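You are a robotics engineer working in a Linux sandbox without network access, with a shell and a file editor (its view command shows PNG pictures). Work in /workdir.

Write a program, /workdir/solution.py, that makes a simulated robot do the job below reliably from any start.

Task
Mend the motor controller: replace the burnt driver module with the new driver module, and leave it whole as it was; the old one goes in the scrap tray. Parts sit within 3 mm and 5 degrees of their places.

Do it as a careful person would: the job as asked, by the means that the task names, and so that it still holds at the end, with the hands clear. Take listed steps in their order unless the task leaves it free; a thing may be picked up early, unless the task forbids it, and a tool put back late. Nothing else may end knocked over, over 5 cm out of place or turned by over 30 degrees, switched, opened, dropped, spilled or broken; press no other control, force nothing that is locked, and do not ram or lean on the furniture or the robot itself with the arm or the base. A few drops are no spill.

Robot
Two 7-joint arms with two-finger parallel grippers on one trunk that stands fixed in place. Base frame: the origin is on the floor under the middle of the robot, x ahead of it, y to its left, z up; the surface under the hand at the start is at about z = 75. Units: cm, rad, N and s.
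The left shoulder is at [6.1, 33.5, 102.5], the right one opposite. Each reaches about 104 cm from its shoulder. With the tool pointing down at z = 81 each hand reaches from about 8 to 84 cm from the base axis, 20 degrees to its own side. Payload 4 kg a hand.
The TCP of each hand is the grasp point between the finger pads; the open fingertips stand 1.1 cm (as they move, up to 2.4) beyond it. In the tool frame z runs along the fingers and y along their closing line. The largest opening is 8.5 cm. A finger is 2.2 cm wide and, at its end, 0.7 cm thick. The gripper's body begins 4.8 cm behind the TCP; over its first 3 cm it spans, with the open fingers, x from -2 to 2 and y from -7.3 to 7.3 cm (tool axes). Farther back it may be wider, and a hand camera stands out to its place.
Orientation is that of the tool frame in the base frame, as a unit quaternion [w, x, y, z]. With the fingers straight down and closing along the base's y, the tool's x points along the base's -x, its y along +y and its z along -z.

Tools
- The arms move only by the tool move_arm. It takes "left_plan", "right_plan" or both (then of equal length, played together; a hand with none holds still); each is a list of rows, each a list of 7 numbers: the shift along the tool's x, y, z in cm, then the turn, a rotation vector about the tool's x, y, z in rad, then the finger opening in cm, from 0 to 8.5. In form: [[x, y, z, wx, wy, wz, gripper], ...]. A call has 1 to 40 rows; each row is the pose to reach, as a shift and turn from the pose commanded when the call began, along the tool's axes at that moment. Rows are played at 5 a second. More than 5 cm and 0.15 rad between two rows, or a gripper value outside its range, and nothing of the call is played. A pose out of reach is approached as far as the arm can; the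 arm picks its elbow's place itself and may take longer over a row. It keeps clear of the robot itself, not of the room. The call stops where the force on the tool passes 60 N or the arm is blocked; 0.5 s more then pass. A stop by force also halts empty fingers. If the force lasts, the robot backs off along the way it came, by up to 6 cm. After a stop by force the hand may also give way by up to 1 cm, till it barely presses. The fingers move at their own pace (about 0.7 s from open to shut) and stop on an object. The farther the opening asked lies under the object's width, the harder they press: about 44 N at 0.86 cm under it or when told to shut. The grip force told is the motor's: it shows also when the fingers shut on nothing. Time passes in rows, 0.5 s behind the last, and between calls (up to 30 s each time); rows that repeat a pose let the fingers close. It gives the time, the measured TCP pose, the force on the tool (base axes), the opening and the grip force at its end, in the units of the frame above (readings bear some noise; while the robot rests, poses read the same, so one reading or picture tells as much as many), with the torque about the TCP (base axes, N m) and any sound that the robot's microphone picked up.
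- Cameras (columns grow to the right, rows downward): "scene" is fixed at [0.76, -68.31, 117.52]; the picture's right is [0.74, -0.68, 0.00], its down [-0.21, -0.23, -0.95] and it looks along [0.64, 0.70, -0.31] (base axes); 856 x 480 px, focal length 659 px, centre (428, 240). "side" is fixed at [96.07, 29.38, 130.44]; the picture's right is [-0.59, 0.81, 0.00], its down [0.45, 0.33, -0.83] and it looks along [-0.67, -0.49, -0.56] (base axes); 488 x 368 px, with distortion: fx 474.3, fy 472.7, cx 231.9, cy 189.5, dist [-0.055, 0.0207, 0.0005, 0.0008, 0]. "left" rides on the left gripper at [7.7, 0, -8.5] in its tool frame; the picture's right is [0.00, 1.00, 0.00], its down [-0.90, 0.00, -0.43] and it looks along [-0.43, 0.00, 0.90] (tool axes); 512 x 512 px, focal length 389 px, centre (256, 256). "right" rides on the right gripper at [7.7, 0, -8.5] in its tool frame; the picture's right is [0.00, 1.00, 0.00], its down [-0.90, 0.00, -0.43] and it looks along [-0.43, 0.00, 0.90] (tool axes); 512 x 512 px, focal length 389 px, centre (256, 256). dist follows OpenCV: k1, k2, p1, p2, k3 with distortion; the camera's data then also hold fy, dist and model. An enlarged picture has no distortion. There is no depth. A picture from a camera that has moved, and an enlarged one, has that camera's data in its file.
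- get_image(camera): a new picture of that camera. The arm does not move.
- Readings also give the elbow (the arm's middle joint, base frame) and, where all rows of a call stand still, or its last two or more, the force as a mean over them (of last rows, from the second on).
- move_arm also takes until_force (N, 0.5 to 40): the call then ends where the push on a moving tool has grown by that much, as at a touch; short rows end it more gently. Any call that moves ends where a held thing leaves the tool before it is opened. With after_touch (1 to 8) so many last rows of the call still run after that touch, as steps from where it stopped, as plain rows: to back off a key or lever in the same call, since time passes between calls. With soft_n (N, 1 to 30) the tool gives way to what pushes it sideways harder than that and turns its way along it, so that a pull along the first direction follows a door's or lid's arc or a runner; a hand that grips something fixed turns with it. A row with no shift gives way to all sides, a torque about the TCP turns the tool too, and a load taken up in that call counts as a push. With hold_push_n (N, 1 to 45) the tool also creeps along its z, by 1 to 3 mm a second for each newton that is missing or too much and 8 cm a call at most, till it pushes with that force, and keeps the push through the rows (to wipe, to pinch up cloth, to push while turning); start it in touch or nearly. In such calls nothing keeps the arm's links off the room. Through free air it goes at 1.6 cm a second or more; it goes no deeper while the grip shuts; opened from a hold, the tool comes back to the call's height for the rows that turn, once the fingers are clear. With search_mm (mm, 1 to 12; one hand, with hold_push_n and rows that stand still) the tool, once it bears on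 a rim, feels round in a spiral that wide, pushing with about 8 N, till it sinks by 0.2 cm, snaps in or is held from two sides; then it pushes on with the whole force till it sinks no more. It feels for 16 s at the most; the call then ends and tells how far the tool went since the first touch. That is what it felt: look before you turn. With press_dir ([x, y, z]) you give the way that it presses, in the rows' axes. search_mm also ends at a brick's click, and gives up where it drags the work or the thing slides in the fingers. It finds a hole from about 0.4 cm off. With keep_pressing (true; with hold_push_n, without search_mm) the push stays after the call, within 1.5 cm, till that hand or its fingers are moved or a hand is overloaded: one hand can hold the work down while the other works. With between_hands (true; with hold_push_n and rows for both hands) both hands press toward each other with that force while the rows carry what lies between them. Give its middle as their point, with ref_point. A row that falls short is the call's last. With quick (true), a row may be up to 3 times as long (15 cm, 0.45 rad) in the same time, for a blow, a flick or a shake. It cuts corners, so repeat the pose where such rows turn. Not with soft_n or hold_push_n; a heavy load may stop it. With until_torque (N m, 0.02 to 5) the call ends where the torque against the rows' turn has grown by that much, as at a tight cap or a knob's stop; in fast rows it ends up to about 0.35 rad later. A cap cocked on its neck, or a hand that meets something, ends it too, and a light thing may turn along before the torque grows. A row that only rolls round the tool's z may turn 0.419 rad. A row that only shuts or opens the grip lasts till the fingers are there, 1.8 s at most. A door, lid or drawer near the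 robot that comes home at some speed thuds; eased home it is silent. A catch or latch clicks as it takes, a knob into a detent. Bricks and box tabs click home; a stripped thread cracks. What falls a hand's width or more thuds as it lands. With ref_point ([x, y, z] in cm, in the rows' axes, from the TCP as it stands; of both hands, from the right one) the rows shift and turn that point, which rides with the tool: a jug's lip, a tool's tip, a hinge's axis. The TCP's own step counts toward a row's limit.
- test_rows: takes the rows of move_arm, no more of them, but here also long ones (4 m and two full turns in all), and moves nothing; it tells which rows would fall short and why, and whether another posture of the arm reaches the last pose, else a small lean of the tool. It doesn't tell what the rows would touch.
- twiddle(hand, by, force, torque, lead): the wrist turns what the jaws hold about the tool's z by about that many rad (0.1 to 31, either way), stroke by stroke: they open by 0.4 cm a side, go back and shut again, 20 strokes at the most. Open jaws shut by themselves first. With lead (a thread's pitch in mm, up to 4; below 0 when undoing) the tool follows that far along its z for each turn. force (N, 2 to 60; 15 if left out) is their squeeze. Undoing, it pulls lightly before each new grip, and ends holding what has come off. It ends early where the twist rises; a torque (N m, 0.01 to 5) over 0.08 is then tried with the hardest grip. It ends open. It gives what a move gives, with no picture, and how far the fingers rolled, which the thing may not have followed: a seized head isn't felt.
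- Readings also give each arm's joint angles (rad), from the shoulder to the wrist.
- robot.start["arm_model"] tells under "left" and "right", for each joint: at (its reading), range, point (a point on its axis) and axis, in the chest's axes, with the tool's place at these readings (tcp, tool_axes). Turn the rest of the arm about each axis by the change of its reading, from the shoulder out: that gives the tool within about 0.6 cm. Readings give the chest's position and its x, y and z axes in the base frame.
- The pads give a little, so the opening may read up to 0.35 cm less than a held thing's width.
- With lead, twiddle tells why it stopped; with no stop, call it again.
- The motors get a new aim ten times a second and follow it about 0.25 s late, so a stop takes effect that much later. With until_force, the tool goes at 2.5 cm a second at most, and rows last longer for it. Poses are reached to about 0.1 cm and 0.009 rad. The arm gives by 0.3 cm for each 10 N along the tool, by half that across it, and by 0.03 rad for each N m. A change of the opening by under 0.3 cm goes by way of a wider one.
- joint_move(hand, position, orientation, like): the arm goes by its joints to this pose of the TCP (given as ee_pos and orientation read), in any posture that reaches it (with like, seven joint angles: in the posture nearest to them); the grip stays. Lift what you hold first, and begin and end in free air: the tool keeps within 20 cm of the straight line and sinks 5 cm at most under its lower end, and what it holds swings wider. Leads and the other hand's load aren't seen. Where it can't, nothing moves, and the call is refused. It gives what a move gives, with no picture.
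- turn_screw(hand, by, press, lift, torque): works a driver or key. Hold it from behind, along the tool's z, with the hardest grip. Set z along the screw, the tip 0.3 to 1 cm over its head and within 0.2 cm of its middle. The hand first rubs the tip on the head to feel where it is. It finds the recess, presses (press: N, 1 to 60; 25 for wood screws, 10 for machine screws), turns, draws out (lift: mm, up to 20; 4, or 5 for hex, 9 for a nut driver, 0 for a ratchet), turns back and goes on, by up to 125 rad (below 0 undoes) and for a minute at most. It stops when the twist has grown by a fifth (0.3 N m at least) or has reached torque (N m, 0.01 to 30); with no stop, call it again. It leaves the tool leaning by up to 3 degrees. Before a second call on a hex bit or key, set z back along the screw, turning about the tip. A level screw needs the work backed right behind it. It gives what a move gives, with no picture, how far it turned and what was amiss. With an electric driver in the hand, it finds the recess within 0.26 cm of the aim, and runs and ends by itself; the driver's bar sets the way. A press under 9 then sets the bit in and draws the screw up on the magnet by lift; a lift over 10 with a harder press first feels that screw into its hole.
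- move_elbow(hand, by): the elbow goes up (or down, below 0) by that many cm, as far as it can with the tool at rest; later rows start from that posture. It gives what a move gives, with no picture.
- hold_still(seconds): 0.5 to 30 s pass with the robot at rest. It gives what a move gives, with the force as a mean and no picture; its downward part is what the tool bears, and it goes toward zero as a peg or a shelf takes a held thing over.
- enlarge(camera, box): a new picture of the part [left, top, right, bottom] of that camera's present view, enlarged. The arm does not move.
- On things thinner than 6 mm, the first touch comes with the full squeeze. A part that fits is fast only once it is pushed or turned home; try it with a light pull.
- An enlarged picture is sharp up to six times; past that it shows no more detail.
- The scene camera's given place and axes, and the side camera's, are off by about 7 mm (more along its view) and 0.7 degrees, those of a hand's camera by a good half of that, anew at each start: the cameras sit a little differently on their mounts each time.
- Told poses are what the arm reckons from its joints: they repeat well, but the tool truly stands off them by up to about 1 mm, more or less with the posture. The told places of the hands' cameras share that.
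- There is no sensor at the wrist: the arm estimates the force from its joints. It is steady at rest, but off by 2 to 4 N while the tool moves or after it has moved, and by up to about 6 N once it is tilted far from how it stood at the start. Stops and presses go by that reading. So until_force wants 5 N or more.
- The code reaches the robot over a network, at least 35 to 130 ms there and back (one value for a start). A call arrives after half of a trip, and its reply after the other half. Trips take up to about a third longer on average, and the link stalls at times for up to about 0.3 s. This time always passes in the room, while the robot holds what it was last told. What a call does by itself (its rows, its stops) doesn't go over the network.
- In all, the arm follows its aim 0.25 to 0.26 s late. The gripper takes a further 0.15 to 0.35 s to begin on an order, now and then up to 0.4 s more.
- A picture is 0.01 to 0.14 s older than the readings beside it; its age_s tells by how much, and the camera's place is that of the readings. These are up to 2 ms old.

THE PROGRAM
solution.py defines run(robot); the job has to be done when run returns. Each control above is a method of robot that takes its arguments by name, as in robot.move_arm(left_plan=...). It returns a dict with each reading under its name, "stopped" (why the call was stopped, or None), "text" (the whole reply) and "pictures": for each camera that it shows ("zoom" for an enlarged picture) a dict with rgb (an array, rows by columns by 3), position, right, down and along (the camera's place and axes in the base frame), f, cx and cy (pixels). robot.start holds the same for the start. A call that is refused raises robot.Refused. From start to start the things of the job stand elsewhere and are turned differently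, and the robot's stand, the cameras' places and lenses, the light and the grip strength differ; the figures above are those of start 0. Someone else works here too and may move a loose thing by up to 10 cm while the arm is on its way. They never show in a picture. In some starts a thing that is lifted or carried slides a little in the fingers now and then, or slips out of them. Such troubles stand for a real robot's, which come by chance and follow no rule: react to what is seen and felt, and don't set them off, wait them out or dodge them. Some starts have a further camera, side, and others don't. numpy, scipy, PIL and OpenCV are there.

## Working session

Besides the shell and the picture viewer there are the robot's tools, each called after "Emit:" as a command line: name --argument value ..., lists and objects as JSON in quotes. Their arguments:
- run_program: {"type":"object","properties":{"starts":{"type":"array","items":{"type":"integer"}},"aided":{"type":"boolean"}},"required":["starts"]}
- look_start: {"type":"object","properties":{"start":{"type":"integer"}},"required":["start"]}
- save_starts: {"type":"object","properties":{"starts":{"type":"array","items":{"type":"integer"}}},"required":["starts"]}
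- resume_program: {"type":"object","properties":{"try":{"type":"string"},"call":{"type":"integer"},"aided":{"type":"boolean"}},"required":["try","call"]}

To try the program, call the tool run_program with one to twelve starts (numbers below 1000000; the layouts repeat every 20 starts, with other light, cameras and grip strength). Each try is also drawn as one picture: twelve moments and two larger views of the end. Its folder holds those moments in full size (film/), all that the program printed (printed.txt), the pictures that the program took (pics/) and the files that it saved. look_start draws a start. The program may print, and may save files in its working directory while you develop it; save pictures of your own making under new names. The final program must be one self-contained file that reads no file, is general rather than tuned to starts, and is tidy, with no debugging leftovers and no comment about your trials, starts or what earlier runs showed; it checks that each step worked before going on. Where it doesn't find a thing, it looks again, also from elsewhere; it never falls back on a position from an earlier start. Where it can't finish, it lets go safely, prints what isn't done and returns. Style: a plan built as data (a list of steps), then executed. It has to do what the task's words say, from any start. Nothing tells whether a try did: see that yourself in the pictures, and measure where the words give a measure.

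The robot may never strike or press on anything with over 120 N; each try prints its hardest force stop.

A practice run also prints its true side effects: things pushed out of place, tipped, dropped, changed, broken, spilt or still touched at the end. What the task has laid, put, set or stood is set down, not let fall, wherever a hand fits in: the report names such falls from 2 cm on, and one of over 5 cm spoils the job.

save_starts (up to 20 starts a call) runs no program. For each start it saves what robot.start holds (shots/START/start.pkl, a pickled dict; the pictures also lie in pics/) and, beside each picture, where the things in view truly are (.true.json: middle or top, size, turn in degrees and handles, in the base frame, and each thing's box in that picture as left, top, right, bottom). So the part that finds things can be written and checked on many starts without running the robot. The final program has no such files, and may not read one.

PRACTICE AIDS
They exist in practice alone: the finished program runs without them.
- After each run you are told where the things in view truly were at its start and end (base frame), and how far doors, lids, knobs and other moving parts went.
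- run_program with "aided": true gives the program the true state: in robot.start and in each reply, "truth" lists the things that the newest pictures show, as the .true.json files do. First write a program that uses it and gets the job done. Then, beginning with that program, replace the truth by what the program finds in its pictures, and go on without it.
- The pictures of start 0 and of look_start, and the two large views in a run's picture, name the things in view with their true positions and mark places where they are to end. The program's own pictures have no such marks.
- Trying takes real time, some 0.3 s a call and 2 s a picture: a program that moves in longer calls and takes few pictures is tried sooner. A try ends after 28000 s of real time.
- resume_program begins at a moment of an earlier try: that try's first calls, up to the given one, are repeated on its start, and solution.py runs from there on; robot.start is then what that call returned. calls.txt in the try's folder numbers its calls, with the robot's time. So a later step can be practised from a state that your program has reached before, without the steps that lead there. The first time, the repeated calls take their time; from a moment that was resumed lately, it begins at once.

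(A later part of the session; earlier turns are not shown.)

```bash
cd /workdir && cat src/70_job.py
```

```text
# --------------------------------------------------------------------------
# Carrying out the plan
# --------------------------------------------------------------------------

class Job:
    def __init__(self, robot):
        self.robot = robot
        self.arms = [Arm(robot, "right"), Arm(robot, "left")]
        self.bench = Bench()
        self.held = None        # the part in the hand
        self.grasp = None
        self.hold = None        # its pose in the tool's frame
        self.tried_grasps = []  # tool poses, since a grasp last held
        self.offers = 0         # attempts to put it down from this grasp

    # ---- the hands

    def rise(self):
        height = self.safe_height()
        if self.arm.pose[2, 3] < height:
            self.arm.go(at_height(self.arm.pose, height), STEADY)

    def safe_height(self):
        """Height of the TCP at which the hand clears everything, as does its load even if that slides."""
        top = self.bench.top(self.held)
        if self.held is None:
            return max(self.bench.level + HOVER, top + 5)
        corners = apply(self.hold, self.held.corners)
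        may_turn = not self.grasp.square or self.arm.pose[2, 2] > -0.99
        hang = max(norm(corners, axis=1) if may_turn else corners[:, 2])
        overlap = fingertip(self.grasp.width) - corners[:, 2].min()
        return top + HEADROOM + np.clip(overlap, 1, SLIDE) + hang

    def travel(self, tool):
        self.arm.travel(tool, self.safe_height(), STEADY if self.held else BRISK)

    def park(self, arm):
        arm.travel(steadied(arm.pose), self.bench.level + HOVER, BRISK)
        arm.travel(arm.aside, self.bench.level + 20, BRISK)

    def use(self, arm):
        if arm is not self.arm:
            self.park(self.arm)
            self.arm = arm
        if not arm.calibrated:
            self.calibrate()

    def calibrate(self):
        """Looks at the controller from four sides, to learn how the hand's camera sits."""
        arm, views = self.arm, []
        rough = self.sight(CONTROLLER)
        for yaw, lean, back, height in ((0.3, 0, 0, 13), (2.9, 0, 0, 13), (1.57, -0.35, 4, 15), (1.57, 0, 0, HOVER)):
            position = rough[:3, 3] + (0, back * arm.side, height)
            self.travel(arm.viewpoint(position, yaw, lean))
            views.append(arm.look())
        arm.mount, frame = camera_mount(views, rough)
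        arm.calibrated = True
        self.bench.level = frame[2, 3]
        self.bench.note(CONTROLLER, frame)

    # ---- looking

    def overview(self, point):
        height = self.bench.level + (HOVER + 2 if self.held else OVERVIEW)
        self.travel(self.arm.viewpoint((point[0] + 3, point[1], height), 0.3, -0.18))
        view = self.arm.look()
        if self.held is None:
            self.bench.overviews.append(view)
        return view

    def search(self, thing):
        """Yields likely poses of a thing, looking from one place after another."""
        last = self.bench.places.get(thing)
        around = self.bench.places.get(CONTROLLER, pose(WORK_AREA)) if last is None else last
        if last is None:
            for view in list(self.bench.overviews):
                yield from candidates(thing, view, self.bench.level)[:1]
        for offset in ((0, 0), (0, -14), (0, 14), (12, 0), (-12, 0), (6, -28), (6, 28)):
            view = self.overview(around[:2, 3] + offset)
            yield from candidates(thing, view, self.bench.level, last)[:2]

    def sight(self, thing):
        """About where a thing is, from high above."""
        for frame, merit in self.search(thing):
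            if merit > thing.sure + 0.2:
                return levelled(frame)
        raise Trouble(f"the {thing.name} is nowhere to be seen")

    def close_views(self, thing, frame, yaw):
        point = apply(frame, thing.middle)
        over = (*point[:2], self.bench.level)
        if self.held is None and self.arm.stretch(pointing_down(over, 0)) > REACH + 2:
            self.use(min(self.arms, key=lambda arm: arm.stretch(pointing_down(over, 0))))
        self.travel(self.arm.viewpoint((*point[:2], self.safe_height()), yaw))
        return self.arm.look_closely(point, thing.radius + 2.5)

    def recognise(self, thing, views, frame):
        """Notes a thing's pose, if it can lie so and the pictures bear out its looks there."""
        if view_share(thing, views[0], frame) < 0.4:
            return False
        if thing.is_part:
            ways = self.bench.ways_to_lie(thing, frame)
            if not ways:
                return False
            frame = right_way_round(views, ways) if len(ways) > 1 else ways[0]
        if thing in (SINK, NEW, BURNT) and max(stands_out(thing, view, frame) for view in views) < 0.1:
            return False
        last = self.bench.places.get(thing, frame)
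        turned = thing is not CONTROLLER and frame[:3, 0] @ last[:3, 0] < 0
        if thing in (NEW, BURNT) and tilt_of(frame) < 0.9:
            if (burn_mark(views[-1], frame) > 0.12) != (thing is BURNT):
                return False
            if thing is NEW:
                turned = long_line_side(views[-1], frame) > 0
        frame = frame @ HALF_TURN if turned else frame
        self.bench.note(thing, levelled(frame) if tilt_of(frame) < 0.04 else frame)
        return True

    def inspect(self, thing, rough):
        """Looks from close by at where a thing may be, from two sides if need be, and notes how it lies."""
        views = self.close_views(thing, rough, math.pi / 2)
        frame, score = fit_flat(thing, views, levelled(rough), self.bench.screens(thing))
        if score > thing.sure and self.recognise(thing, views, frame):
            return True
        if not thing.is_part:
            return False
        views += self.close_views(thing, rough, 0.2)
        frame, score = fit_tumbled(thing, views, rough, self.bench)
        return score > thing.sure - thing.leeway and self.recognise(thing, views, frame)

    def guesses(self, thing):
        """Yields where to look for a thing: where it was, on the controller if it was near, and all around."""
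        last = self.bench.places[thing]
        yield last
        if thing.is_part and 1 < apart(last, self.bench.seat_of(thing))[0] < 8:
            yield self.bench.seat_of(thing)
        for frame, _ in self.search(thing):
            yield frame

    def locate(self, thing):
        bench = self.bench
        if thing in bench.seated:
            self.locate(CONTROLLER)
            seat = bench.seat_of(thing)
            frame, score = fit(thing.shape, [self.arm.view], seat, FLAT, screens=bench.screens(thing))
            if score > 0.75 * thing.sure and apart(frame, seat)[0] < 0.3:
                return
            bench.seated.remove(thing)
        if not any(self.inspect(thing, guess) for guess in self.guesses(thing)):
            raise Trouble(f"the {thing.name} is nowhere to be seen")

    def follow(self, thing, view):
        """Makes sure from one picture that a thing is still in its place, and refines that."""
        before = self.bench.places[thing]
        screens = self.bench.screens(thing)
        if tilt_of(before) < 0.01:
            frame, score = fit_flat(thing, [view], before, screens)
            frame = levelled(frame)
        else:
            frame, score = fit(thing.shape, [view], before, FREE, screens=screens)
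        distance, angle = apart(frame, before)
        in_place = distance < 0.5 and angle < 0.12
        if score < (0.72 if in_place else 0.85) * thing.sure or (thing.is_part and not in_place):
            return False
        self.bench.note(thing, frame)
        return True

    def check_hold(self):
        """Looks at the part in the fingers, which may have slid; gives the picture."""
        arm, part = self.arm, self.held
        view = arm.look()
        if abs(arm.gap - self.grasp.width) > 0.5:
            raise Trouble(f"the {part.name} has slipped from the fingers")
        before = arm.pose @ self.hold
        frame, score = fit_held(part, view, before)
        if score > 0.7 * part.sure:
            self.hold = inv(arm.pose) @ frame
        self.bench.note(part, arm.pose @ self.hold)
        if apart(arm.pose @ self.hold, before)[1] > ASKEW:
            raise Trouble(f"the {part.name} has turned in the fingers")
        return view

    def is_done(self, part, goal):
        bench = self.bench
        frame = bench.places[part]
        if goal == SEAT:
            return part in bench.seated
        if goal == SCRAP:
            corners = apply(inv(bench.places[TRAY]) @ frame, part.corners)
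            inside = (abs(corners[:, :2]) < np.divide(TRAY.size[:2], 2)).all()
            return inside and corners[:, 2].min() < TRAY_FLOOR + 0.4
        return tilt_of(frame) < 0.1 and frame[2, 3] < bench.level + 0.8

    # ---- picking up

    def effort(self, arm, grasp, part, frame):
        """How awkward a grasp is with the part at a pose."""
        tool = frame @ grasp.tool
        lean, roll = 1 + tool[2, 2], abs(tool[2, 1])
        return arm.strain(tool) + self.bench.crowding(grasp.hand_at(frame), part) + lean + 12 * roll

    def choose_grasp(self, part, goal):
        """Takes on the hand and the grasp with the least effort, here and at the goal."""
        bench = self.bench
        frame = bench.places[part]

        def cost(option):
            arm, grasp = option
            tool = there = frame @ grasp.tool
            if goal == SEAT and grasp.square:
                there = bench.seat_of(part) @ grasp.tool
            elif goal == SCRAP:
                there = steadied(pose(bench.places[TRAY][:3, 3] - frame[:3, 3]) @ tool)
            added_strain = max(arm.strain(there) - arm.strain(tool), 0)
            setting_down = 1 + (grasp.rest @ grasp.tool)[2, 2] + apply(grasp.rest, part.middle)[2]
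            work_left = 2 * (not grasp.square) + (0.2 if goal == SCRAP else 5) * grasp.regrasps
            failures = sum(apart(tool, tried)[0] < 1.5 and abs(tool[:3, 1] @ tried[:3, 1]) > 0.9
                           for tried in self.tried_grasps)
            return (self.effort(arm, grasp, part, frame) + added_strain + setting_down + work_left
                    + 2 * abs(grasp.tool[2, 1]) + 0.6 * (arm is not self.arm) + 4 * failures)

        grasps = [grasp for grasp in grasps_of(part, frame) if grasp.square or part not in bench.seated]
        for arm, grasp in sorted(product(self.arms, grasps), key=cost)[:16]:
            self.use(arm)
            if arm.reaches(frame @ grasp.tool, self.safe_height()):
                return grasp
        raise Trouble(f"the {part.name} can't be gripped as it lies")

    def pick_up(self, part, goal):
        grasp = self.choose_grasp(part, goal)
        arm, bench = self.arm, self.bench
        tool = bench.places[part] @ grasp.tool
        self.tried_grasps.append(tool)
        arm.opening = min(grasp.width + FINGER_PLAY, WIDE_OPEN)
        self.travel(tool)
        if not arm.feel_to(tool, SLOW):
            raise Trouble(f"the fingers met something on their way to the {part.name}")
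        shown = self.follow(CONTROLLER if part in bench.seated else part, arm.look())
        if (grasp.square and not shown) or apart(bench.places[part] @ grasp.tool, tool)[0] > 0.6:
            raise Trouble(f"the {part.name} is no longer between the fingers")
        arm.settle(bench.places[part] @ grasp.tool)
        arm.grip(grasp.width - SQUEEZE, shut=True)
        if abs(arm.gap - grasp.width) > 0.4:
            raise Trouble(f"the fingers didn't close squarely on the {part.name}")
        self.tried_grasps.clear()
        bench.seated.discard(part)
        self.held, self.grasp, self.hold = part, grasp, inv(grasp.tool)
        if not arm.go(raised(arm.pose, part.guide + 0.6), 2 * CREEP, until_force=30):
            raise Trouble(f"the {part.name} didn't come up")
        self.rise()
        self.check_hold()

    # ---- putting down

    def carry_over(self, target):
        """Brings the part above a pose and looks at it there."""
        self.travel(target @ inv(self.hold))
        return self.check_hold()

    def lower_to(self, target, height):
        if not self.arm.feel_to(raised(target, height) @ inv(self.hold), SLOW):
            raise Trouble(f"the {self.held.name} was stopped on its way down")
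        return self.check_hold()

    def height_over(self, target):
        return apply(self.arm.pose @ self.hold, self.held.middle)[2] - apply(target, self.held.middle)[2]

    def touch_down(self, target):
        """Lowers the part till it bears on something; tells whether that is at the target."""
        if self.arm.feel_to(raised(self.arm.pose, -self.height_over(target) - 1.5), CREEP):
            raise Trouble(f"nothing bears the {self.held.name}")
        return self.is_down(target)

    def is_down(self, target):
        if self.height_over(target) > 0.25:
            self.check_hold()
        return self.height_over(target) < 0.35

    def lying_at(self, point, next_grasps=()):
        """The pose to set the part down in at a point: easy for the hand now and for one of the next grasps."""
        arm, grasp, tool = self.arm, self.grasp, inv(self.hold)

        def cost(frame):
            swing = wrap(swing_between(arm.pose, frame @ tool))
            onward = min((self.effort(arm, other, self.held, frame) for other in next_grasps), default=0)
            return self.effort(arm, grasp, self.held, frame) + 0.3 * abs(swing) + onward

        yaws = swing_between(grasp.rest @ tool, arm.pose) + span(3, 0.25)
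        for frame in sorted((upright(*point, yaw) @ grasp.rest for yaw in yaws), key=cost)[:16]:
            if arm.reaches(frame @ tool, self.safe_height()):
                return frame
        self.bench.bad_spots.append(point)
        raise Trouble(f"the place for the {self.held.name} is out of reach")

    def put_on_bench(self):
        part, grasp = self.held, self.grasp
        spot = self.bench.free_spot(part, self.arm)
        righting = [other for other in grasps_of(part, grasp.rest) if other.regrasps < grasp.regrasps]
        target = self.lying_at(spot, righting)
        self.carry_over(target)
        self.bench.bad_spots.append(spot)
        self.lower_to(target, 1.5)
        if not self.touch_down(target):
            raise Trouble(f"something lies under the {part.name}")
        self.bench.bad_spots.pop()
        self.let_go(target)

    def carry_to(self, base, target):
        """Brings the part low over a pose on a base, which may have moved; gives that pose as it now is."""
        places = self.bench.places
        spot = inv(places[base]) @ target
        if not self.follow(base, self.carry_over(target)):
            self.locate(base)
            self.carry_over(places[base] @ spot)
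        if not self.follow(base, self.lower_to(places[base] @ spot, self.held.guide + 1.4)):
            raise Trouble(f"the {base.name} is no longer under the {self.held.name}")
        return places[base] @ spot

    def put_in_tray(self):
        target = self.carry_to(TRAY, self.lying_at(apply(self.bench.places[TRAY], (0, 0, TRAY_FLOOR))))
        self.arm.settle(raised(target, 2) @ inv(self.hold))
        if not self.touch_down(target):
            raise Trouble(f"the {self.held.name} doesn't reach the floor of the tray")
        self.let_go(target)

    def put_on_seat(self):
        arm, part = self.arm, self.held
        seat = self.carry_to(CONTROLLER, self.bench.seat_of(part))
        arm.settle(raised(seat, part.guide + 0.4) @ inv(self.hold))
        arm.sounds.clear()
        down = self.touch_down(seat)
        if not (arm.heard("snap") if part.snaps else down):
            arm.play([np.eye(4)] * 4, hold_push_n=part.push, search_mm=4, press_dir=(-arm.pose[2, :3]).tolist())
            if not (arm.heard("snap") if part.snaps else self.is_down(seat)):
                raise Trouble(f"the {part.name} didn't go home")
        self.bench.seated.add(part)
        self.let_go(seat)

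    def let_go(self, frame):
        self.bench.note(self.held, frame)
        self.held, self.offers = None, 0
        self.withdraw()

    def withdraw(self):
        """Opens the hand just enough to come free, and fully once it is clear."""
        if self.arm.shut:
            self.arm.grip(max(self.arm.gap, self.arm.opening + SQUEEZE) + FINGER_PLAY)
        self.rise()
        self.arm.grip(WIDE_OPEN)

    def put_down(self, goal):
        """Puts the part at its goal or, if it needs another grasp for that, on the bench."""
        self.offers += 1
        askew = apart(self.hold, inv(self.grasp.tool))[1] > ASKEW
        if goal == SEAT and self.offers <= 2 and self.grasp.square and not askew:
            self.put_on_seat()
        elif goal == SCRAP and self.offers <= 3:
            self.put_in_tray()
        else:
            self.put_on_bench()

    # ---- steps

    def recover(self):
        """After a trouble: finds out whether the part is still in the hand, and gets clear."""
        arm = self.arm
        if self.held:
            arm.grip(arm.opening, shut=True)
            if arm.gap > self.grasp.width - 0.5:
                self.rise()
            else:
                self.let_go(at_height(levelled(arm.pose @ self.hold), self.bench.level))
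        else:
            self.withdraw()

    def persist(self, attempt, *arguments):
        """Repeats an attempt till it tells that its aim is reached."""
        for _ in range(ROUNDS):
            try:
                if attempt(*arguments):
                    return
            except (Trouble, self.robot.Refused) as trouble:
                print(f"Trying again: {trouble}.")
                self.recover()
        raise Trouble("it failed time after time")

    def survey(self):
        """Makes sure that everything is there before anything is taken apart."""
        for arm in reversed(self.arms):
            arm.unwind()
            if arm is not self.arm:
                self.park(arm)
        self.use(self.arm)
        for side in (1, -1):
            self.overview(self.bench.places[CONTROLLER][:2, 3] + (-2, 13 * side))
        for thing in (TRAY, NEW):
            self.bench.note(thing, self.sight(thing))
        return True

    def advance(self, part, goal):
        """Looks where the part is and, unless that is its goal, moves it there."""
        if self.held is None:
            self.locate(part)
            if self.is_done(part, goal):
                return True
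            self.pick_up(part, goal)
        self.put_down(goal)
        return False

    def finish(self):
        """Sets down what the hand still holds, on a free spot if it can, and takes the hand away."""
        with suppress(Trouble, self.robot.Refused):
            if self.held:
                self.put_on_bench()
        with suppress(Trouble, self.robot.Refused):
            if self.held:
                self.arm.feel_to(at_height(self.arm.pose, self.bench.level), CREEP)
                self.let_go(self.arm.pose @ self.hold)
            self.park(self.arm)


def run(robot):
    job = Job(robot)
    steps = list(PLAN)
    try:
        job.persist(job.survey)
        while steps:
            job.persist(job.advance, *steps[0])
            part, goal = steps.pop(0)
            print(f"Done: the {part.name} {goal}.")
    except (Trouble, robot.Refused) as trouble:
        print(f"Giving up: {trouble}.")
        for part, goal in steps:
            print(f"Not done: the {part.name} {goal}.")
    job.finish()
```

Emit:
run_program --starts '[300,301,302,303,304,305,306,307,308,309]'

```text
start 300: the program ran to its end; ended at 276 s after 176 calls; force stops 0; side effects: none; picture: runs/030_start300/film.png
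truly, at the start (base frame, cm): heat sink middle [51.5, -6.5, 79.7], turned -90.0 degrees; new driver module middle [59.9, -29.6, 75.9], turned -176.0 degrees; clear guard middle [51.5, -6.5, 79.1], turned -90.0 degrees; burnt driver module middle [51.5, -6.5, 77.8], turned -90.0 degrees; scrap top [47.0, 8.0, 75.4], turned -101.0 degrees; scrap tray middle [47.0, 8.0, 76.0], turned -101.0 degrees; module pad middle [52.0, -20.0, 75.3], turned -90.0 degrees; magnifying glass middle [72.0, 15.0, 75.9], turned -160.0 degrees; motor controller middle [51.5, -6.5, 77.5], turned -90.0 degrees; controller board middle [72.0, -35.0, 75.8], turned -83.0 degrees; solder wire dispenser middle [63.6, -47.7, 75.8], turned 2.0 degrees; cross screwdriver middle [74.0, -16.5, 76.5], turned -175.0 degrees; sensor board middle [72.0, -48.0, 75.6], turned -96.0 degrees; debug plug middle [66.0, 42.0, 76.2], turned -90.0 degrees; antistatic brush middle [82.2, -24.0, 75.6], turned -172.0 degrees; knurled nut middle [72.0, 42.0, 75.7], turned -90.0 degrees
truly, at the end (base frame, cm): heat sink middle [51.4, -6.6, 79.7], turned -90.0 degrees; new driver module middle [51.4, -6.6, 77.8], turned -91.0 degrees; clear guard middle [51.4, -6.5, 79.1], turned -90.0 degrees; burnt driver module middle [47.0, 8.0, 76.3], turned -90.0 degrees; scrap top [47.1, 8.0, 75.4], turned -101.0 degrees; module pad middle [52.0, -20.0, 75.3], turned -90.0 degrees; black needle probe middle [65.9, 48.6, 78.3], turned -90.0 degrees; yellow needle probe middle [65.9, 52.2, 78.3], turned -90.0 degrees; debug plug middle [66.0, 42.0, 76.2], turned -90.0 degrees; solder wire dispenser middle [63.6, -47.7, 75.8], turned 2.0 degrees; red needle probe middle [65.9, 55.8, 78.3], turned -90.0 degrees; green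 needle probe middle [70.1, 48.6, 78.3], turned -90.0 degrees; white needle probe middle [65.9, 59.4, 78.3], turned -90.0 degrees; yellow needle probe middle [70.1, 52.2, 78.3], turned -90.0 degrees; probe holder middle [68.0, 54.0, 76.9], turned -90.0 degrees; red needle probe middle [70.1, 55.8, 78.3], turned -90.0 degrees
truly, parts that move: fume extractor switch turns from -12 (shut) to 12 (open) degrees: -12 at the start, -12 to -12 on the way, -12 at the end; extractor rotor turns from 0 (shut) to 360 (open) degrees: 0 at the start, 0 to 0 on the way, 0 at the end
Done: the clear guard aside on the bench.
Done: the heat sink aside on the bench.
Done: the burnt driver module into the scrap tray.
Trying again: the new driver module is no longer between the fingers.
Done: the new driver module onto its seat.
Done: the heat sink onto its seat.
Done: the clear guard onto its seat.

start 301: the program ran to its end; ended at 278 s after 166 calls; force stops 0; side effects: none; picture: runs/030_start301/film.png
truly, at the start (base frame, cm): heat sink middle [51.5, -1.5, 79.7], turned -90.0 degrees; new driver module middle [59.4, -13.6, 75.9], turned -51.0 degrees; clear guard middle [51.5, -1.5, 79.1], turned -90.0 degrees; burnt driver module middle [51.5, -1.5, 77.8], turned -90.0 degrees; scrap top [49.4, 17.7, 75.4], turned -82.0 degrees; module pad middle [52.0, -15.0, 75.3], turned -90.0 degrees; scrap tray middle [49.4, 17.7, 76.0], turned -82.0 degrees; motor controller middle [51.5, -1.5, 77.5], turned -90.0 degrees; controller board middle [72.0, -30.0, 75.8], turned -83.0 degrees; solder wire dispenser middle [63.5, -42.8, 75.8], turned 2.0 degrees; cross screwdriver middle [74.0, -11.5, 76.5], turned -175.0 degrees; magnifying glass middle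 [72.0, 20.0, 75.9], turned -160.0 degrees; sensor board middle [72.0, -43.0, 75.6], turned -96.0 degrees; antistatic brush middle [82.2, -19.0, 75.6], turned -172.0 degrees
truly, at the end (base frame, cm): heat sink middle [51.4, -1.5, 79.7], turned -90.0 degrees; new driver module middle [51.5, -1.5, 77.8], turned -90.0 degrees; clear guard middle [51.5, -1.5, 79.1], turned -90.0 degrees; burnt driver module middle [49.5, 17.3, 76.3], turned -90.0 degrees; scrap top [49.4, 17.7, 75.4], turned -82.0 degrees; scrap tray middle [49.4, 17.7, 76.0], turned -82.0 degrees; solder wire dispenser middle [63.5, -42.8, 75.8], turned 2.0 degrees; black needle probe middle [65.9, 53.6, 78.3], turned -90.0 degrees; debug plug middle [66.0, 47.0, 76.2], turned -90.0 degrees; module pad middle [52.0, -15.0, 75.3], turned -90.0 degrees; yellow needle probe middle [65.9, 57.2, 78.3], turned -90.0 degrees; red needle probe middle [65.9, 60.8, 78.3], turned -90.0 degrees; green needle probe middle [70.1, 53.6, 78.3], turned -90.0 degrees; yellow needle probe middle [70.1, 57.2, 78.3], turned -90.0 degrees
Done: the clear guard aside on the bench.
Done: the heat sink aside on the bench.
Done: the burnt driver module into the scrap tray.
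Done: the new driver module onto its seat.
Done: the heat sink onto its seat.
Done: the clear guard onto its seat.

start 302: the program ran to its end; ended at 260 s after 174 calls; force stops 0; side effects: none; picture: runs/030_start302/film.png
truly, at the start (base frame, cm): heat sink middle [61.5, 3.5, 79.7], turned -90.0 degrees; new driver module middle [55.8, -20.7, 75.9], turned 154.0 degrees; clear guard middle [61.5, 3.5, 79.1], turned -90.0 degrees; burnt driver module middle [61.5, 3.5, 77.8], turned -90.0 degrees; scrap top [61.8, 21.0, 75.4], turned -105.0 degrees; module pad middle [62.0, -10.0, 75.3], turned -90.0 degrees; scrap tray middle [61.8, 21.0, 76.0], turned -105.0 degrees; motor controller middle [61.5, 3.5, 77.5], turned -90.0 degrees; solder wire dispenser middle [73.5, -37.8, 75.8], turned 2.0 degrees; controller board middle [82.0, -25.0, 75.8], turned -83.0 degrees; sensor board middle [82.0, -38.0, 75.6], turned -96.0 degrees
truly, at the end (base frame, cm): heat sink middle [61.5, 3.5, 79.7], turned -90.0 degrees; new driver module middle [61.4, 3.5, 77.8], turned -90.0 degrees; clear guard middle [61.4, 3.5, 79.1], turned -90.0 degrees; burnt driver module middle [61.9, 21.2, 76.3], turned -90.0 degrees; scrap top [61.8, 21.0, 75.4], turned -105.0 degrees; scrap tray middle [61.8, 21.0, 76.0], turned -105.0 degrees
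Done: the clear guard aside on the bench.
Done: the heat sink aside on the bench.
Done: the burnt driver module into the scrap tray.
Done: the new driver module onto its seat.
Done: the heat sink onto its seat.
Done: the clear guard onto its seat.

start 303: the program ran to its end; ended at 1829 s after 773 calls; force stops 0; side effects: none; picture: runs/030_start303/film.png
truly, at the start (base frame, cm): heat sink middle [56.5, 8.5, 79.7], turned -90.0 degrees; new driver module middle [43.9, 2.3, 75.9], turned -1.0 degrees; clear guard middle [56.5, 8.5, 79.1], turned -90.0 degrees; burnt driver module middle [56.5, 8.5, 77.8], turned -90.0 degrees; scrap top [54.6, 22.9, 75.4], turned -80.0 degrees; module pad middle [57.0, -5.0, 75.3], turned -90.0 degrees; scrap tray middle [54.6, 22.9, 76.0], turned -80.0 degrees; motor controller middle [56.5, 8.5, 77.5], turned -90.0 degrees; magnifying glass middle [77.0, 30.0, 75.9], turned -160.0 degrees; solder wire dispenser middle [68.5, -32.8, 75.8], turned 2.0 degrees; controller board middle [77.0, -20.0, 75.8], turned -83.0 degrees
truly, at the end (base frame, cm): heat sink middle [45.0, 10.0, 76.0], turned -91.0 degrees; new driver module middle [43.9, 2.3, 75.9], turned -1.0 degrees; clear guard middle [47.0, -13.0, 77.2], turned -90.0 degrees; burnt driver module middle [57.8, 12.0, 79.2], turned -40.0 degrees; scrap top [54.6, 22.9, 75.4], turned -80.0 degrees; scrap tray middle [54.6, 22.9, 76.0], turned -80.0 degrees; solder wire dispenser middle [68.5, -32.8, 75.8], turned 2.0 degrees
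Done: the clear guard aside on the bench.
Done: the heat sink aside on the bench.
Trying again: stopped in row 9 (left hand): the held thing left the tool.
Trying again: the fingers met something on their way to the burnt driver module.
Trying again: the fingers met something on their way to the burnt driver module.
Trying again: the burnt driver module is nowhere to be seen.
Trying again: the burnt driver module is nowhere to be seen.
Trying again: the burnt driver module is nowhere to be seen.
Trying again: the burnt driver module is nowhere to be seen.
Trying again: the burnt driver module is nowhere to be seen.
Trying again: the burnt driver module is nowhere to be seen.
Trying again: the burnt driver module is nowhere to be seen.
Giving up: it failed time after time.
Not done: the burnt driver module into the scrap tray.
Not done: the new driver module onto its seat.
Not done: the heat sink onto its seat.
Not done: the clear guard onto its seat.

start 304: the program ran to its end; ended at 256 s after 165 calls; force stops 0; side effects: none; picture: runs/030_start304/film.png
truly, at the start (base frame, cm): heat sink middle [46.5, -1.5, 79.7], turned -90.0 degrees; new driver module middle [33.2, -8.5, 75.9], turned 121.0 degrees; clear guard middle [46.5, -1.5, 79.1], turned -90.0 degrees; burnt driver module middle [46.5, -1.5, 77.8], turned -90.0 degrees; scrap top [38.1, 13.9, 75.4], turned -116.0 degrees; magnifying glass middle [67.0, 20.0, 75.9], turned -160.0 degrees; module pad middle [47.0, -15.0, 75.3], turned -90.0 degrees; scrap tray middle [38.1, 13.9, 76.0], turned -116.0 degrees; motor controller middle [46.5, -1.5, 77.5], turned -90.0 degrees; controller board middle [67.0, -30.0, 75.8], turned -83.0 degrees; solder wire dispenser middle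 [58.5, -42.8, 75.8], turned 2.0 degrees; cross screwdriver middle [69.0, -11.5, 76.5], turned -175.0 degrees; sensor board middle [67.0, -43.0, 75.6], turned -96.0 degrees; antistatic brush middle [77.2, -19.0, 75.6], turned -172.0 degrees; knurled nut middle [67.0, 47.0, 75.7], turned -90.0 degrees
truly, at the end (base frame, cm): heat sink middle [46.4, -1.5, 79.7], turned -90.0 degrees; new driver module middle [46.4, -1.6, 77.8], turned -90.0 degrees; clear guard middle [46.4, -1.6, 79.1], turned -90.0 degrees; burnt driver module middle [38.0, 14.0, 76.3], turned -90.0 degrees; scrap top [38.1, 13.9, 75.4], turned -116.0 degrees; solder wire dispenser middle [58.5, -42.8, 75.8], turned 2.0 degrees; scrap tray middle [38.1, 13.9, 76.0], turned -116.0 degrees; module pad middle [47.0, -15.0, 75.3], turned -90.0 degrees; knurled nut middle [67.0, 47.0, 75.7], turned -90.0 degrees; sensor board middle [67.0, -43.0, 75.6], turned -96.0 degrees; controller board middle [67.0, -30.0, 75.8], turned -83.0 degrees; magnifying glass middle [67.0, 20.0, 75.9], turned -160.0 degrees
Done: the clear guard aside on the bench.
Done: the heat sink aside on the bench.
Done: the burnt driver module into the scrap tray.
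Done: the new driver module onto its seat.
Done: the heat sink onto its seat.
Done: the clear guard onto its seat.

start 305: the program ran to its end; ended at 261 s after 166 calls; force stops 0; side effects: none; picture: runs/030_start305/film.png
truly, at the start (base frame, cm): heat sink middle [51.5, -1.5, 79.7], turned -90.0 degrees; new driver module middle [40.6, -9.8, 75.9], turned -106.0 degrees; clear guard middle [51.5, -1.5, 79.1], turned -90.0 degrees; burnt driver module middle [51.5, -1.5, 77.8], turned -90.0 degrees; scrap top [46.3, 14.3, 75.4], turned -115.0 degrees; module pad middle [52.0, -15.0, 75.3], turned -90.0 degrees; motor controller middle [51.5, -1.5, 77.5], turned -90.0 degrees; scrap tray middle [46.3, 14.3, 76.0], turned -115.0 degrees; controller board middle [72.0, -30.0, 75.8], turned -83.0 degrees; cross screwdriver middle [74.0, -11.5, 76.5], turned -175.0 degrees; solder wire dispenser middle [63.5, -42.8, 75.8], turned 2.0 degrees; antistatic brush middle [82.2, -19.0, 75.6], turned -172.0 degrees; sensor board middle [72.0, -43.0, 75.6], turned -96.0 degrees; magnifying glass middle [72.0, 20.0, 75.9], turned -160.0 degrees
truly, at the end (base frame, cm): heat sink middle [51.5, -1.5, 79.7], turned -90.0 degrees; new driver module middle [51.5, -1.6, 77.8], turned -90.0 degrees; clear guard middle [51.5, -1.6, 79.1], turned -90.0 degrees; burnt driver module middle [46.4, 14.6, 76.3], turned -90.0 degrees; scrap top [46.3, 14.3, 75.4], turned -115.0 degrees; solder wire dispenser middle [63.5, -42.8, 75.8], turned 2.0 degrees; scrap tray middle [46.3, 14.3, 76.0], turned -115.0 degrees; debug plug middle [66.0, 47.0, 76.2], turned -90.0 degrees; module pad middle [52.0, -15.0, 75.3], turned -90.0 degrees
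Done: the clear guard aside on the bench.
Done: the heat sink aside on the bench.
Done: the burnt driver module into the scrap tray.
Done: the new driver module onto its seat.
Trying again: the heat sink didn't come up.
Done: the heat sink onto its seat.
Done: the clear guard onto its seat.

start 306: the program ran to its end; ended at 276 s after 178 calls; force stops 0; side effects: none; picture: runs/030_start306/film.png
truly, at the start (base frame, cm): heat sink middle [56.5, -1.5, 79.7], turned -90.0 degrees; new driver module middle [45.0, -13.4, 76.3], turned -58.0 degrees; clear guard middle [56.5, -1.5, 79.1], turned -90.0 degrees; burnt driver module middle [56.5, -1.5, 77.8], turned -90.0 degrees; scrap top [53.1, 15.6, 75.4], turned -85.0 degrees; scrap tray middle [53.1, 15.6, 76.0], turned -85.0 degrees; module pad middle [45.2, -10.3, 75.3], turned -93.0 degrees; magnifying glass middle [77.0, 20.0, 75.9], turned -160.0 degrees; motor controller middle [56.5, -1.5, 77.5], turned -90.0 degrees; debug plug middle [71.0, 47.0, 76.2], turned -90.0 degrees; solder wire dispenser middle [68.5, -42.8, 75.8], turned 2.0 degrees; black needle probe middle [70.9, 53.6, 78.3], turned -90.0 degrees; controller board middle [77.0, -30.0, 75.8], turned -83.0 degrees; knurled nut middle [77.0, 47.0, 75.7], turned -90.0 degrees
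truly, at the end (base frame, cm): heat sink middle [56.5, -1.3, 79.7], turned -90.0 degrees; new driver module middle [56.5, -1.3, 77.8], turned -90.0 degrees; clear guard middle [56.5, -1.4, 79.1], turned -90.0 degrees; burnt driver module middle [53.1, 15.2, 76.3], turned -90.0 degrees; scrap top [53.1, 15.6, 75.4], turned -85.0 degrees; scrap tray middle [53.1, 15.6, 76.0], turned -85.0 degrees; module pad middle [45.2, -10.3, 75.3], turned -93.0 degrees; solder wire dispenser middle [68.5, -42.8, 75.8], turned 2.0 degrees; black needle probe middle [70.9, 53.6, 78.3], turned -90.0 degrees; debug plug middle [71.0, 47.0, 76.2], turned -90.0 degrees
Done: the clear guard aside on the bench.
Done: the heat sink aside on the bench.
Done: the burnt driver module into the scrap tray.
Done: the new driver module onto its seat.
Done: the heat sink onto its seat.
Done: the clear guard onto its seat.

start 307: the program ran to its end; ended at 253 s after 162 calls; force stops 0; side effects: none; picture: runs/030_start307/film.png
truly, at the start (base frame, cm): heat sink middle [51.5, -11.5, 79.7], turned -90.0 degrees; new driver module middle [69.8, -15.2, 75.9], turned -8.0 degrees; clear guard middle [51.5, -11.5, 79.1], turned -90.0 degrees; burnt driver module middle [51.5, -11.5, 77.8], turned -90.0 degrees; scrap top [46.8, 3.5, 75.4], turned -83.0 degrees; scrap tray middle [46.8, 3.5, 76.0], turned -83.0 degrees; solder wire dispenser middle [63.5, -52.8, 75.8], turned 2.0 degrees; module pad middle [52.0, -25.0, 75.3], turned -90.0 degrees; controller board middle [72.0, -40.0, 75.8], turned -83.0 degrees; sensor board middle [72.0, -53.0, 75.6], turned -96.0 degrees; motor controller middle [51.5, -11.5, 77.5], turned -90.0 degrees; magnifying glass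 middle [72.0, 10.0, 75.9], turned -160.0 degrees; cross screwdriver middle [74.0, -21.5, 76.5], turned -175.0 degrees; antistatic brush middle [82.2, -29.0, 75.6], turned -172.0 degrees; fume extractor middle [88.5, -52.0, 82.4], turned -90.0 degrees; extractor rotor middle [87.8, -52.0, 81.5], turned to 0.0 degrees (shut 0.0, open 360.0)
truly, at the end (base frame, cm): heat sink middle [51.4, -11.5, 79.7], turned -90.0 degrees; new driver module middle [51.4, -11.5, 77.8], turned -90.0 degrees; clear guard middle [51.4, -11.5, 79.1], turned -90.0 degrees; burnt driver module middle [46.9, 3.5, 76.3], turned -90.0 degrees; scrap top [46.8, 3.6, 75.4], turned -83.0 degrees; module pad middle [52.0, -25.0, 75.3], turned -90.0 degrees; black needle probe middle [65.9, 43.6, 78.3], turned -90.0 degrees; yellow needle probe middle [65.9, 47.2, 78.3], turned -90.0 degrees; red needle probe middle [65.9, 50.8, 78.3], turned -90.0 degrees; debug plug middle [66.0, 37.0, 76.2], turned -90.0 degrees; white needle probe middle [65.9, 54.4, 78.3], turned -90.0 degrees; green needle probe middle [70.1, 43.6, 78.3], turned -90.0 degrees; yellow needle probe middle [70.1, 47.2, 78.3], turned -90.0 degrees; solder wire dispenser middle [63.5, -52.8, 75.8], turned 2.0 degrees; probe holder middle [68.0, 49.0, 76.9], turned -90.0 degrees; red needle probe middle [70.1, 50.8, 78.3], turned -90.0 degrees
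truly, parts that move: extractor rotor turns from 0 (shut) to 360 (open) degrees: 0 at the start, 0 to 0 on the way, 0 at the end
Done: the clear guard aside on the bench.
Done: the heat sink aside on the bench.
Done: the burnt driver module into the scrap tray.
Done: the new driver module onto its seat.
Done: the heat sink onto its seat.
Done: the clear guard onto its seat.

start 308: the program ran to its end; ended at 268 s after 169 calls; force stops 0; side effects: none; picture: runs/030_start308/film.png
truly, at the start (base frame, cm): heat sink middle [56.5, -11.5, 79.7], turned -90.0 degrees; new driver module middle [65.0, -28.2, 75.9], turned -105.0 degrees; clear guard middle [56.5, -11.5, 79.1], turned -90.0 degrees; burnt driver module middle [56.5, -11.5, 77.8], turned -90.0 degrees; scrap top [50.0, 2.6, 75.4], turned -98.0 degrees; module pad middle [57.0, -25.0, 75.3], turned -90.0 degrees; scrap tray middle [50.0, 2.6, 76.0], turned -98.0 degrees; motor controller middle [56.5, -11.5, 77.5], turned -90.0 degrees; magnifying glass middle [77.0, 10.0, 75.9], turned -160.0 degrees; controller board middle [77.0, -40.0, 75.8], turned -83.0 degrees; cross screwdriver middle [79.0, -21.5, 76.5], turned -175.0 degrees; solder wire dispenser middle [68.5, -52.8, 75.8], turned 2.0 degrees
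truly, at the end (base frame, cm): heat sink middle [56.5, -11.5, 79.7], turned -90.0 degrees; new driver module middle [56.5, -11.6, 77.8], turned -91.0 degrees; clear guard middle [56.5, -11.5, 79.1], turned -90.0 degrees; burnt driver module middle [49.9, 2.5, 76.3], turned -90.0 degrees; scrap top [50.0, 2.6, 75.4], turned -98.0 degrees; module pad middle [57.0, -25.0, 75.3], turned -90.0 degrees; black needle probe middle [70.9, 43.6, 78.3], turned -90.0 degrees; yellow needle probe middle [70.9, 47.2, 78.3], turned -90.0 degrees; red needle probe middle [70.9, 50.8, 78.3], turned -90.0 degrees; debug plug middle [71.0, 37.0, 76.2], turned -90.0 degrees; white needle probe middle [70.9, 54.4, 78.3], turned -90.0 degrees; motor controller middle [56.5, -11.5, 77.5], turned -90.0 degrees
Done: the clear guard aside on the bench.
Done: the heat sink aside on the bench.
Done: the burnt driver module into the scrap tray.
Done: the new driver module onto its seat.
Done: the heat sink onto its seat.
Trying again: the fingers met something on their way to the clear guard.
Done: the clear guard onto its seat.

start 309: the program ran to its end; ended at 357 s after 214 calls; force stops 0; side effects: none; picture: runs/030_start309/film.png
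truly, at the start (base frame, cm): heat sink middle [61.5, -1.5, 79.7], turned -90.0 degrees; new driver module middle [59.6, -16.7, 76.2], turned 75.0 degrees; clear guard middle [61.5, -1.5, 79.1], turned -90.0 degrees; burnt driver module middle [61.5, -1.5, 77.8], turned -90.0 degrees; scrap top [58.3, 17.7, 75.4], turned -70.0 degrees; scrap tray middle [58.3, 17.7, 76.0], turned -70.0 degrees; module pad middle [63.3, -16.7, 75.3], turned -83.0 degrees; motor controller middle [61.5, -1.5, 77.5], turned -90.0 degrees; magnifying glass middle [82.0, 20.0, 75.9], turned -160.0 degrees; controller board middle [82.0, -30.0, 75.8], turned -83.0 degrees
truly, at the end (base frame, cm): heat sink middle [61.4, -1.5, 79.7], turned -90.0 degrees; new driver module middle [61.5, -1.5, 77.8], turned -90.0 degrees; clear guard middle [61.5, -1.5, 79.1], turned -90.0 degrees; burnt driver module middle [58.3, 17.4, 76.3], turned -90.0 degrees; scrap top [58.3, 17.7, 75.4], turned -70.0 degrees; scrap tray middle [58.3, 17.7, 76.0], turned -70.0 degrees
Done: the clear guard aside on the bench.
Done: the heat sink aside on the bench.
Done: the burnt driver module into the scrap tray.
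Done: the new driver module onto its seat.
Done: the heat sink onto its seat.
Done: the clear guard onto its seat.
```

```bash
cd /workdir && cp -r src dev/src_030 && ls runs/030_start303 && ls runs/030_start303/pics | wc -l && sed -n 60,150p runs/030_start303/calls.txt | cut -c1-170
```

```text
calls.txt
film
film.png
pics
printed.txt
solution.py
908
60 98.2 s move_arm
61 99.2 s move_arm
62 99.3 s get_image
63 99.8 s test_rows
64 101.8 s move_arm
65 101.9 s get_image
66 105.8 s move_arm
67 105.9 s get_image
68 110.1 s move_arm
69 111.8 s move_arm
70 113.6 s move_arm
71 115.4 s move_arm
72 115.5 s get_image
73 115.7 s enlarge
74 117.5 s move_arm
75 117.6 s get_image
76 118.0 s test_rows
77 122.4 s move_arm
78 122.5 s get_image
79 124.6 s move_arm
80 126.6 s move_arm
81 127.8 s move_arm
82 128.0 s get_image
83 128.3 s test_rows
84 130.6 s move_arm
85 131.8 s move_arm
86 133.6 s move_arm
87 134.8 s move_arm
88 136.7 s move_arm
89 136.8 s get_image
90 136.9 s enlarge
91 140.2 s move_arm
92 140.3 s get_image
93 140.4 s enlarge
94 151.1 s move_arm
95 151.2 s get_image
96 155.9 s move_arm
97 156.0 s get_image
98 156.1 s enlarge
99 159.4 s move_arm
100 159.5 s get_image
101 159.7 s enlarge
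102 172.2 s move_arm
103 172.3 s get_image
104 172.4 s enlarge
105 175.7 s move_arm
106 175.8 s get_image
107 175.9 s enlarge
108 186.9 s move_arm
109 187.0 s get_image
110 191.4 s move_arm
111 191.5 s get_image
112 191.7 s enlarge
113 194.9 s move_arm
114 195.0 s get_image
115 195.1 s enlarge
116 207.8 s move_arm
117 207.9 s get_image
118 208.0 s enlarge
119 211.2 s move_arm
120 211.3 s get_image
121 211.5 s enlarge
122 221.9 s move_arm
123 222.1 s get_image
124 226.5 s move_arm
125 226.6 s get_image
126 226.7 s enlarge
127 229.9 s move_arm
128 230.0 s get_image
129 230.2 s enlarge
130 238.1 s test_rows
131 241.1 s move_arm
132 244.0 s move_arm
133 245.8 s move_arm
134 249.6 s move_arm
135 251.0 s move_arm
136 252.8 s move_arm
137 254.6 s move_arm
138 257.6 s move_arm
139 257.8 s get_image
140 257.9 s enlarge
141 261.1 s move_arm
142 261.2 s get_image
143 261.4 s enlarge
144 271.4 s move_arm
145 271.5 s get_image
146 271.7 s enlarge
147 274.9 s move_arm
148 275.0 s get_image
149 275.1 s enlarge
150 284.3 s move_arm
```

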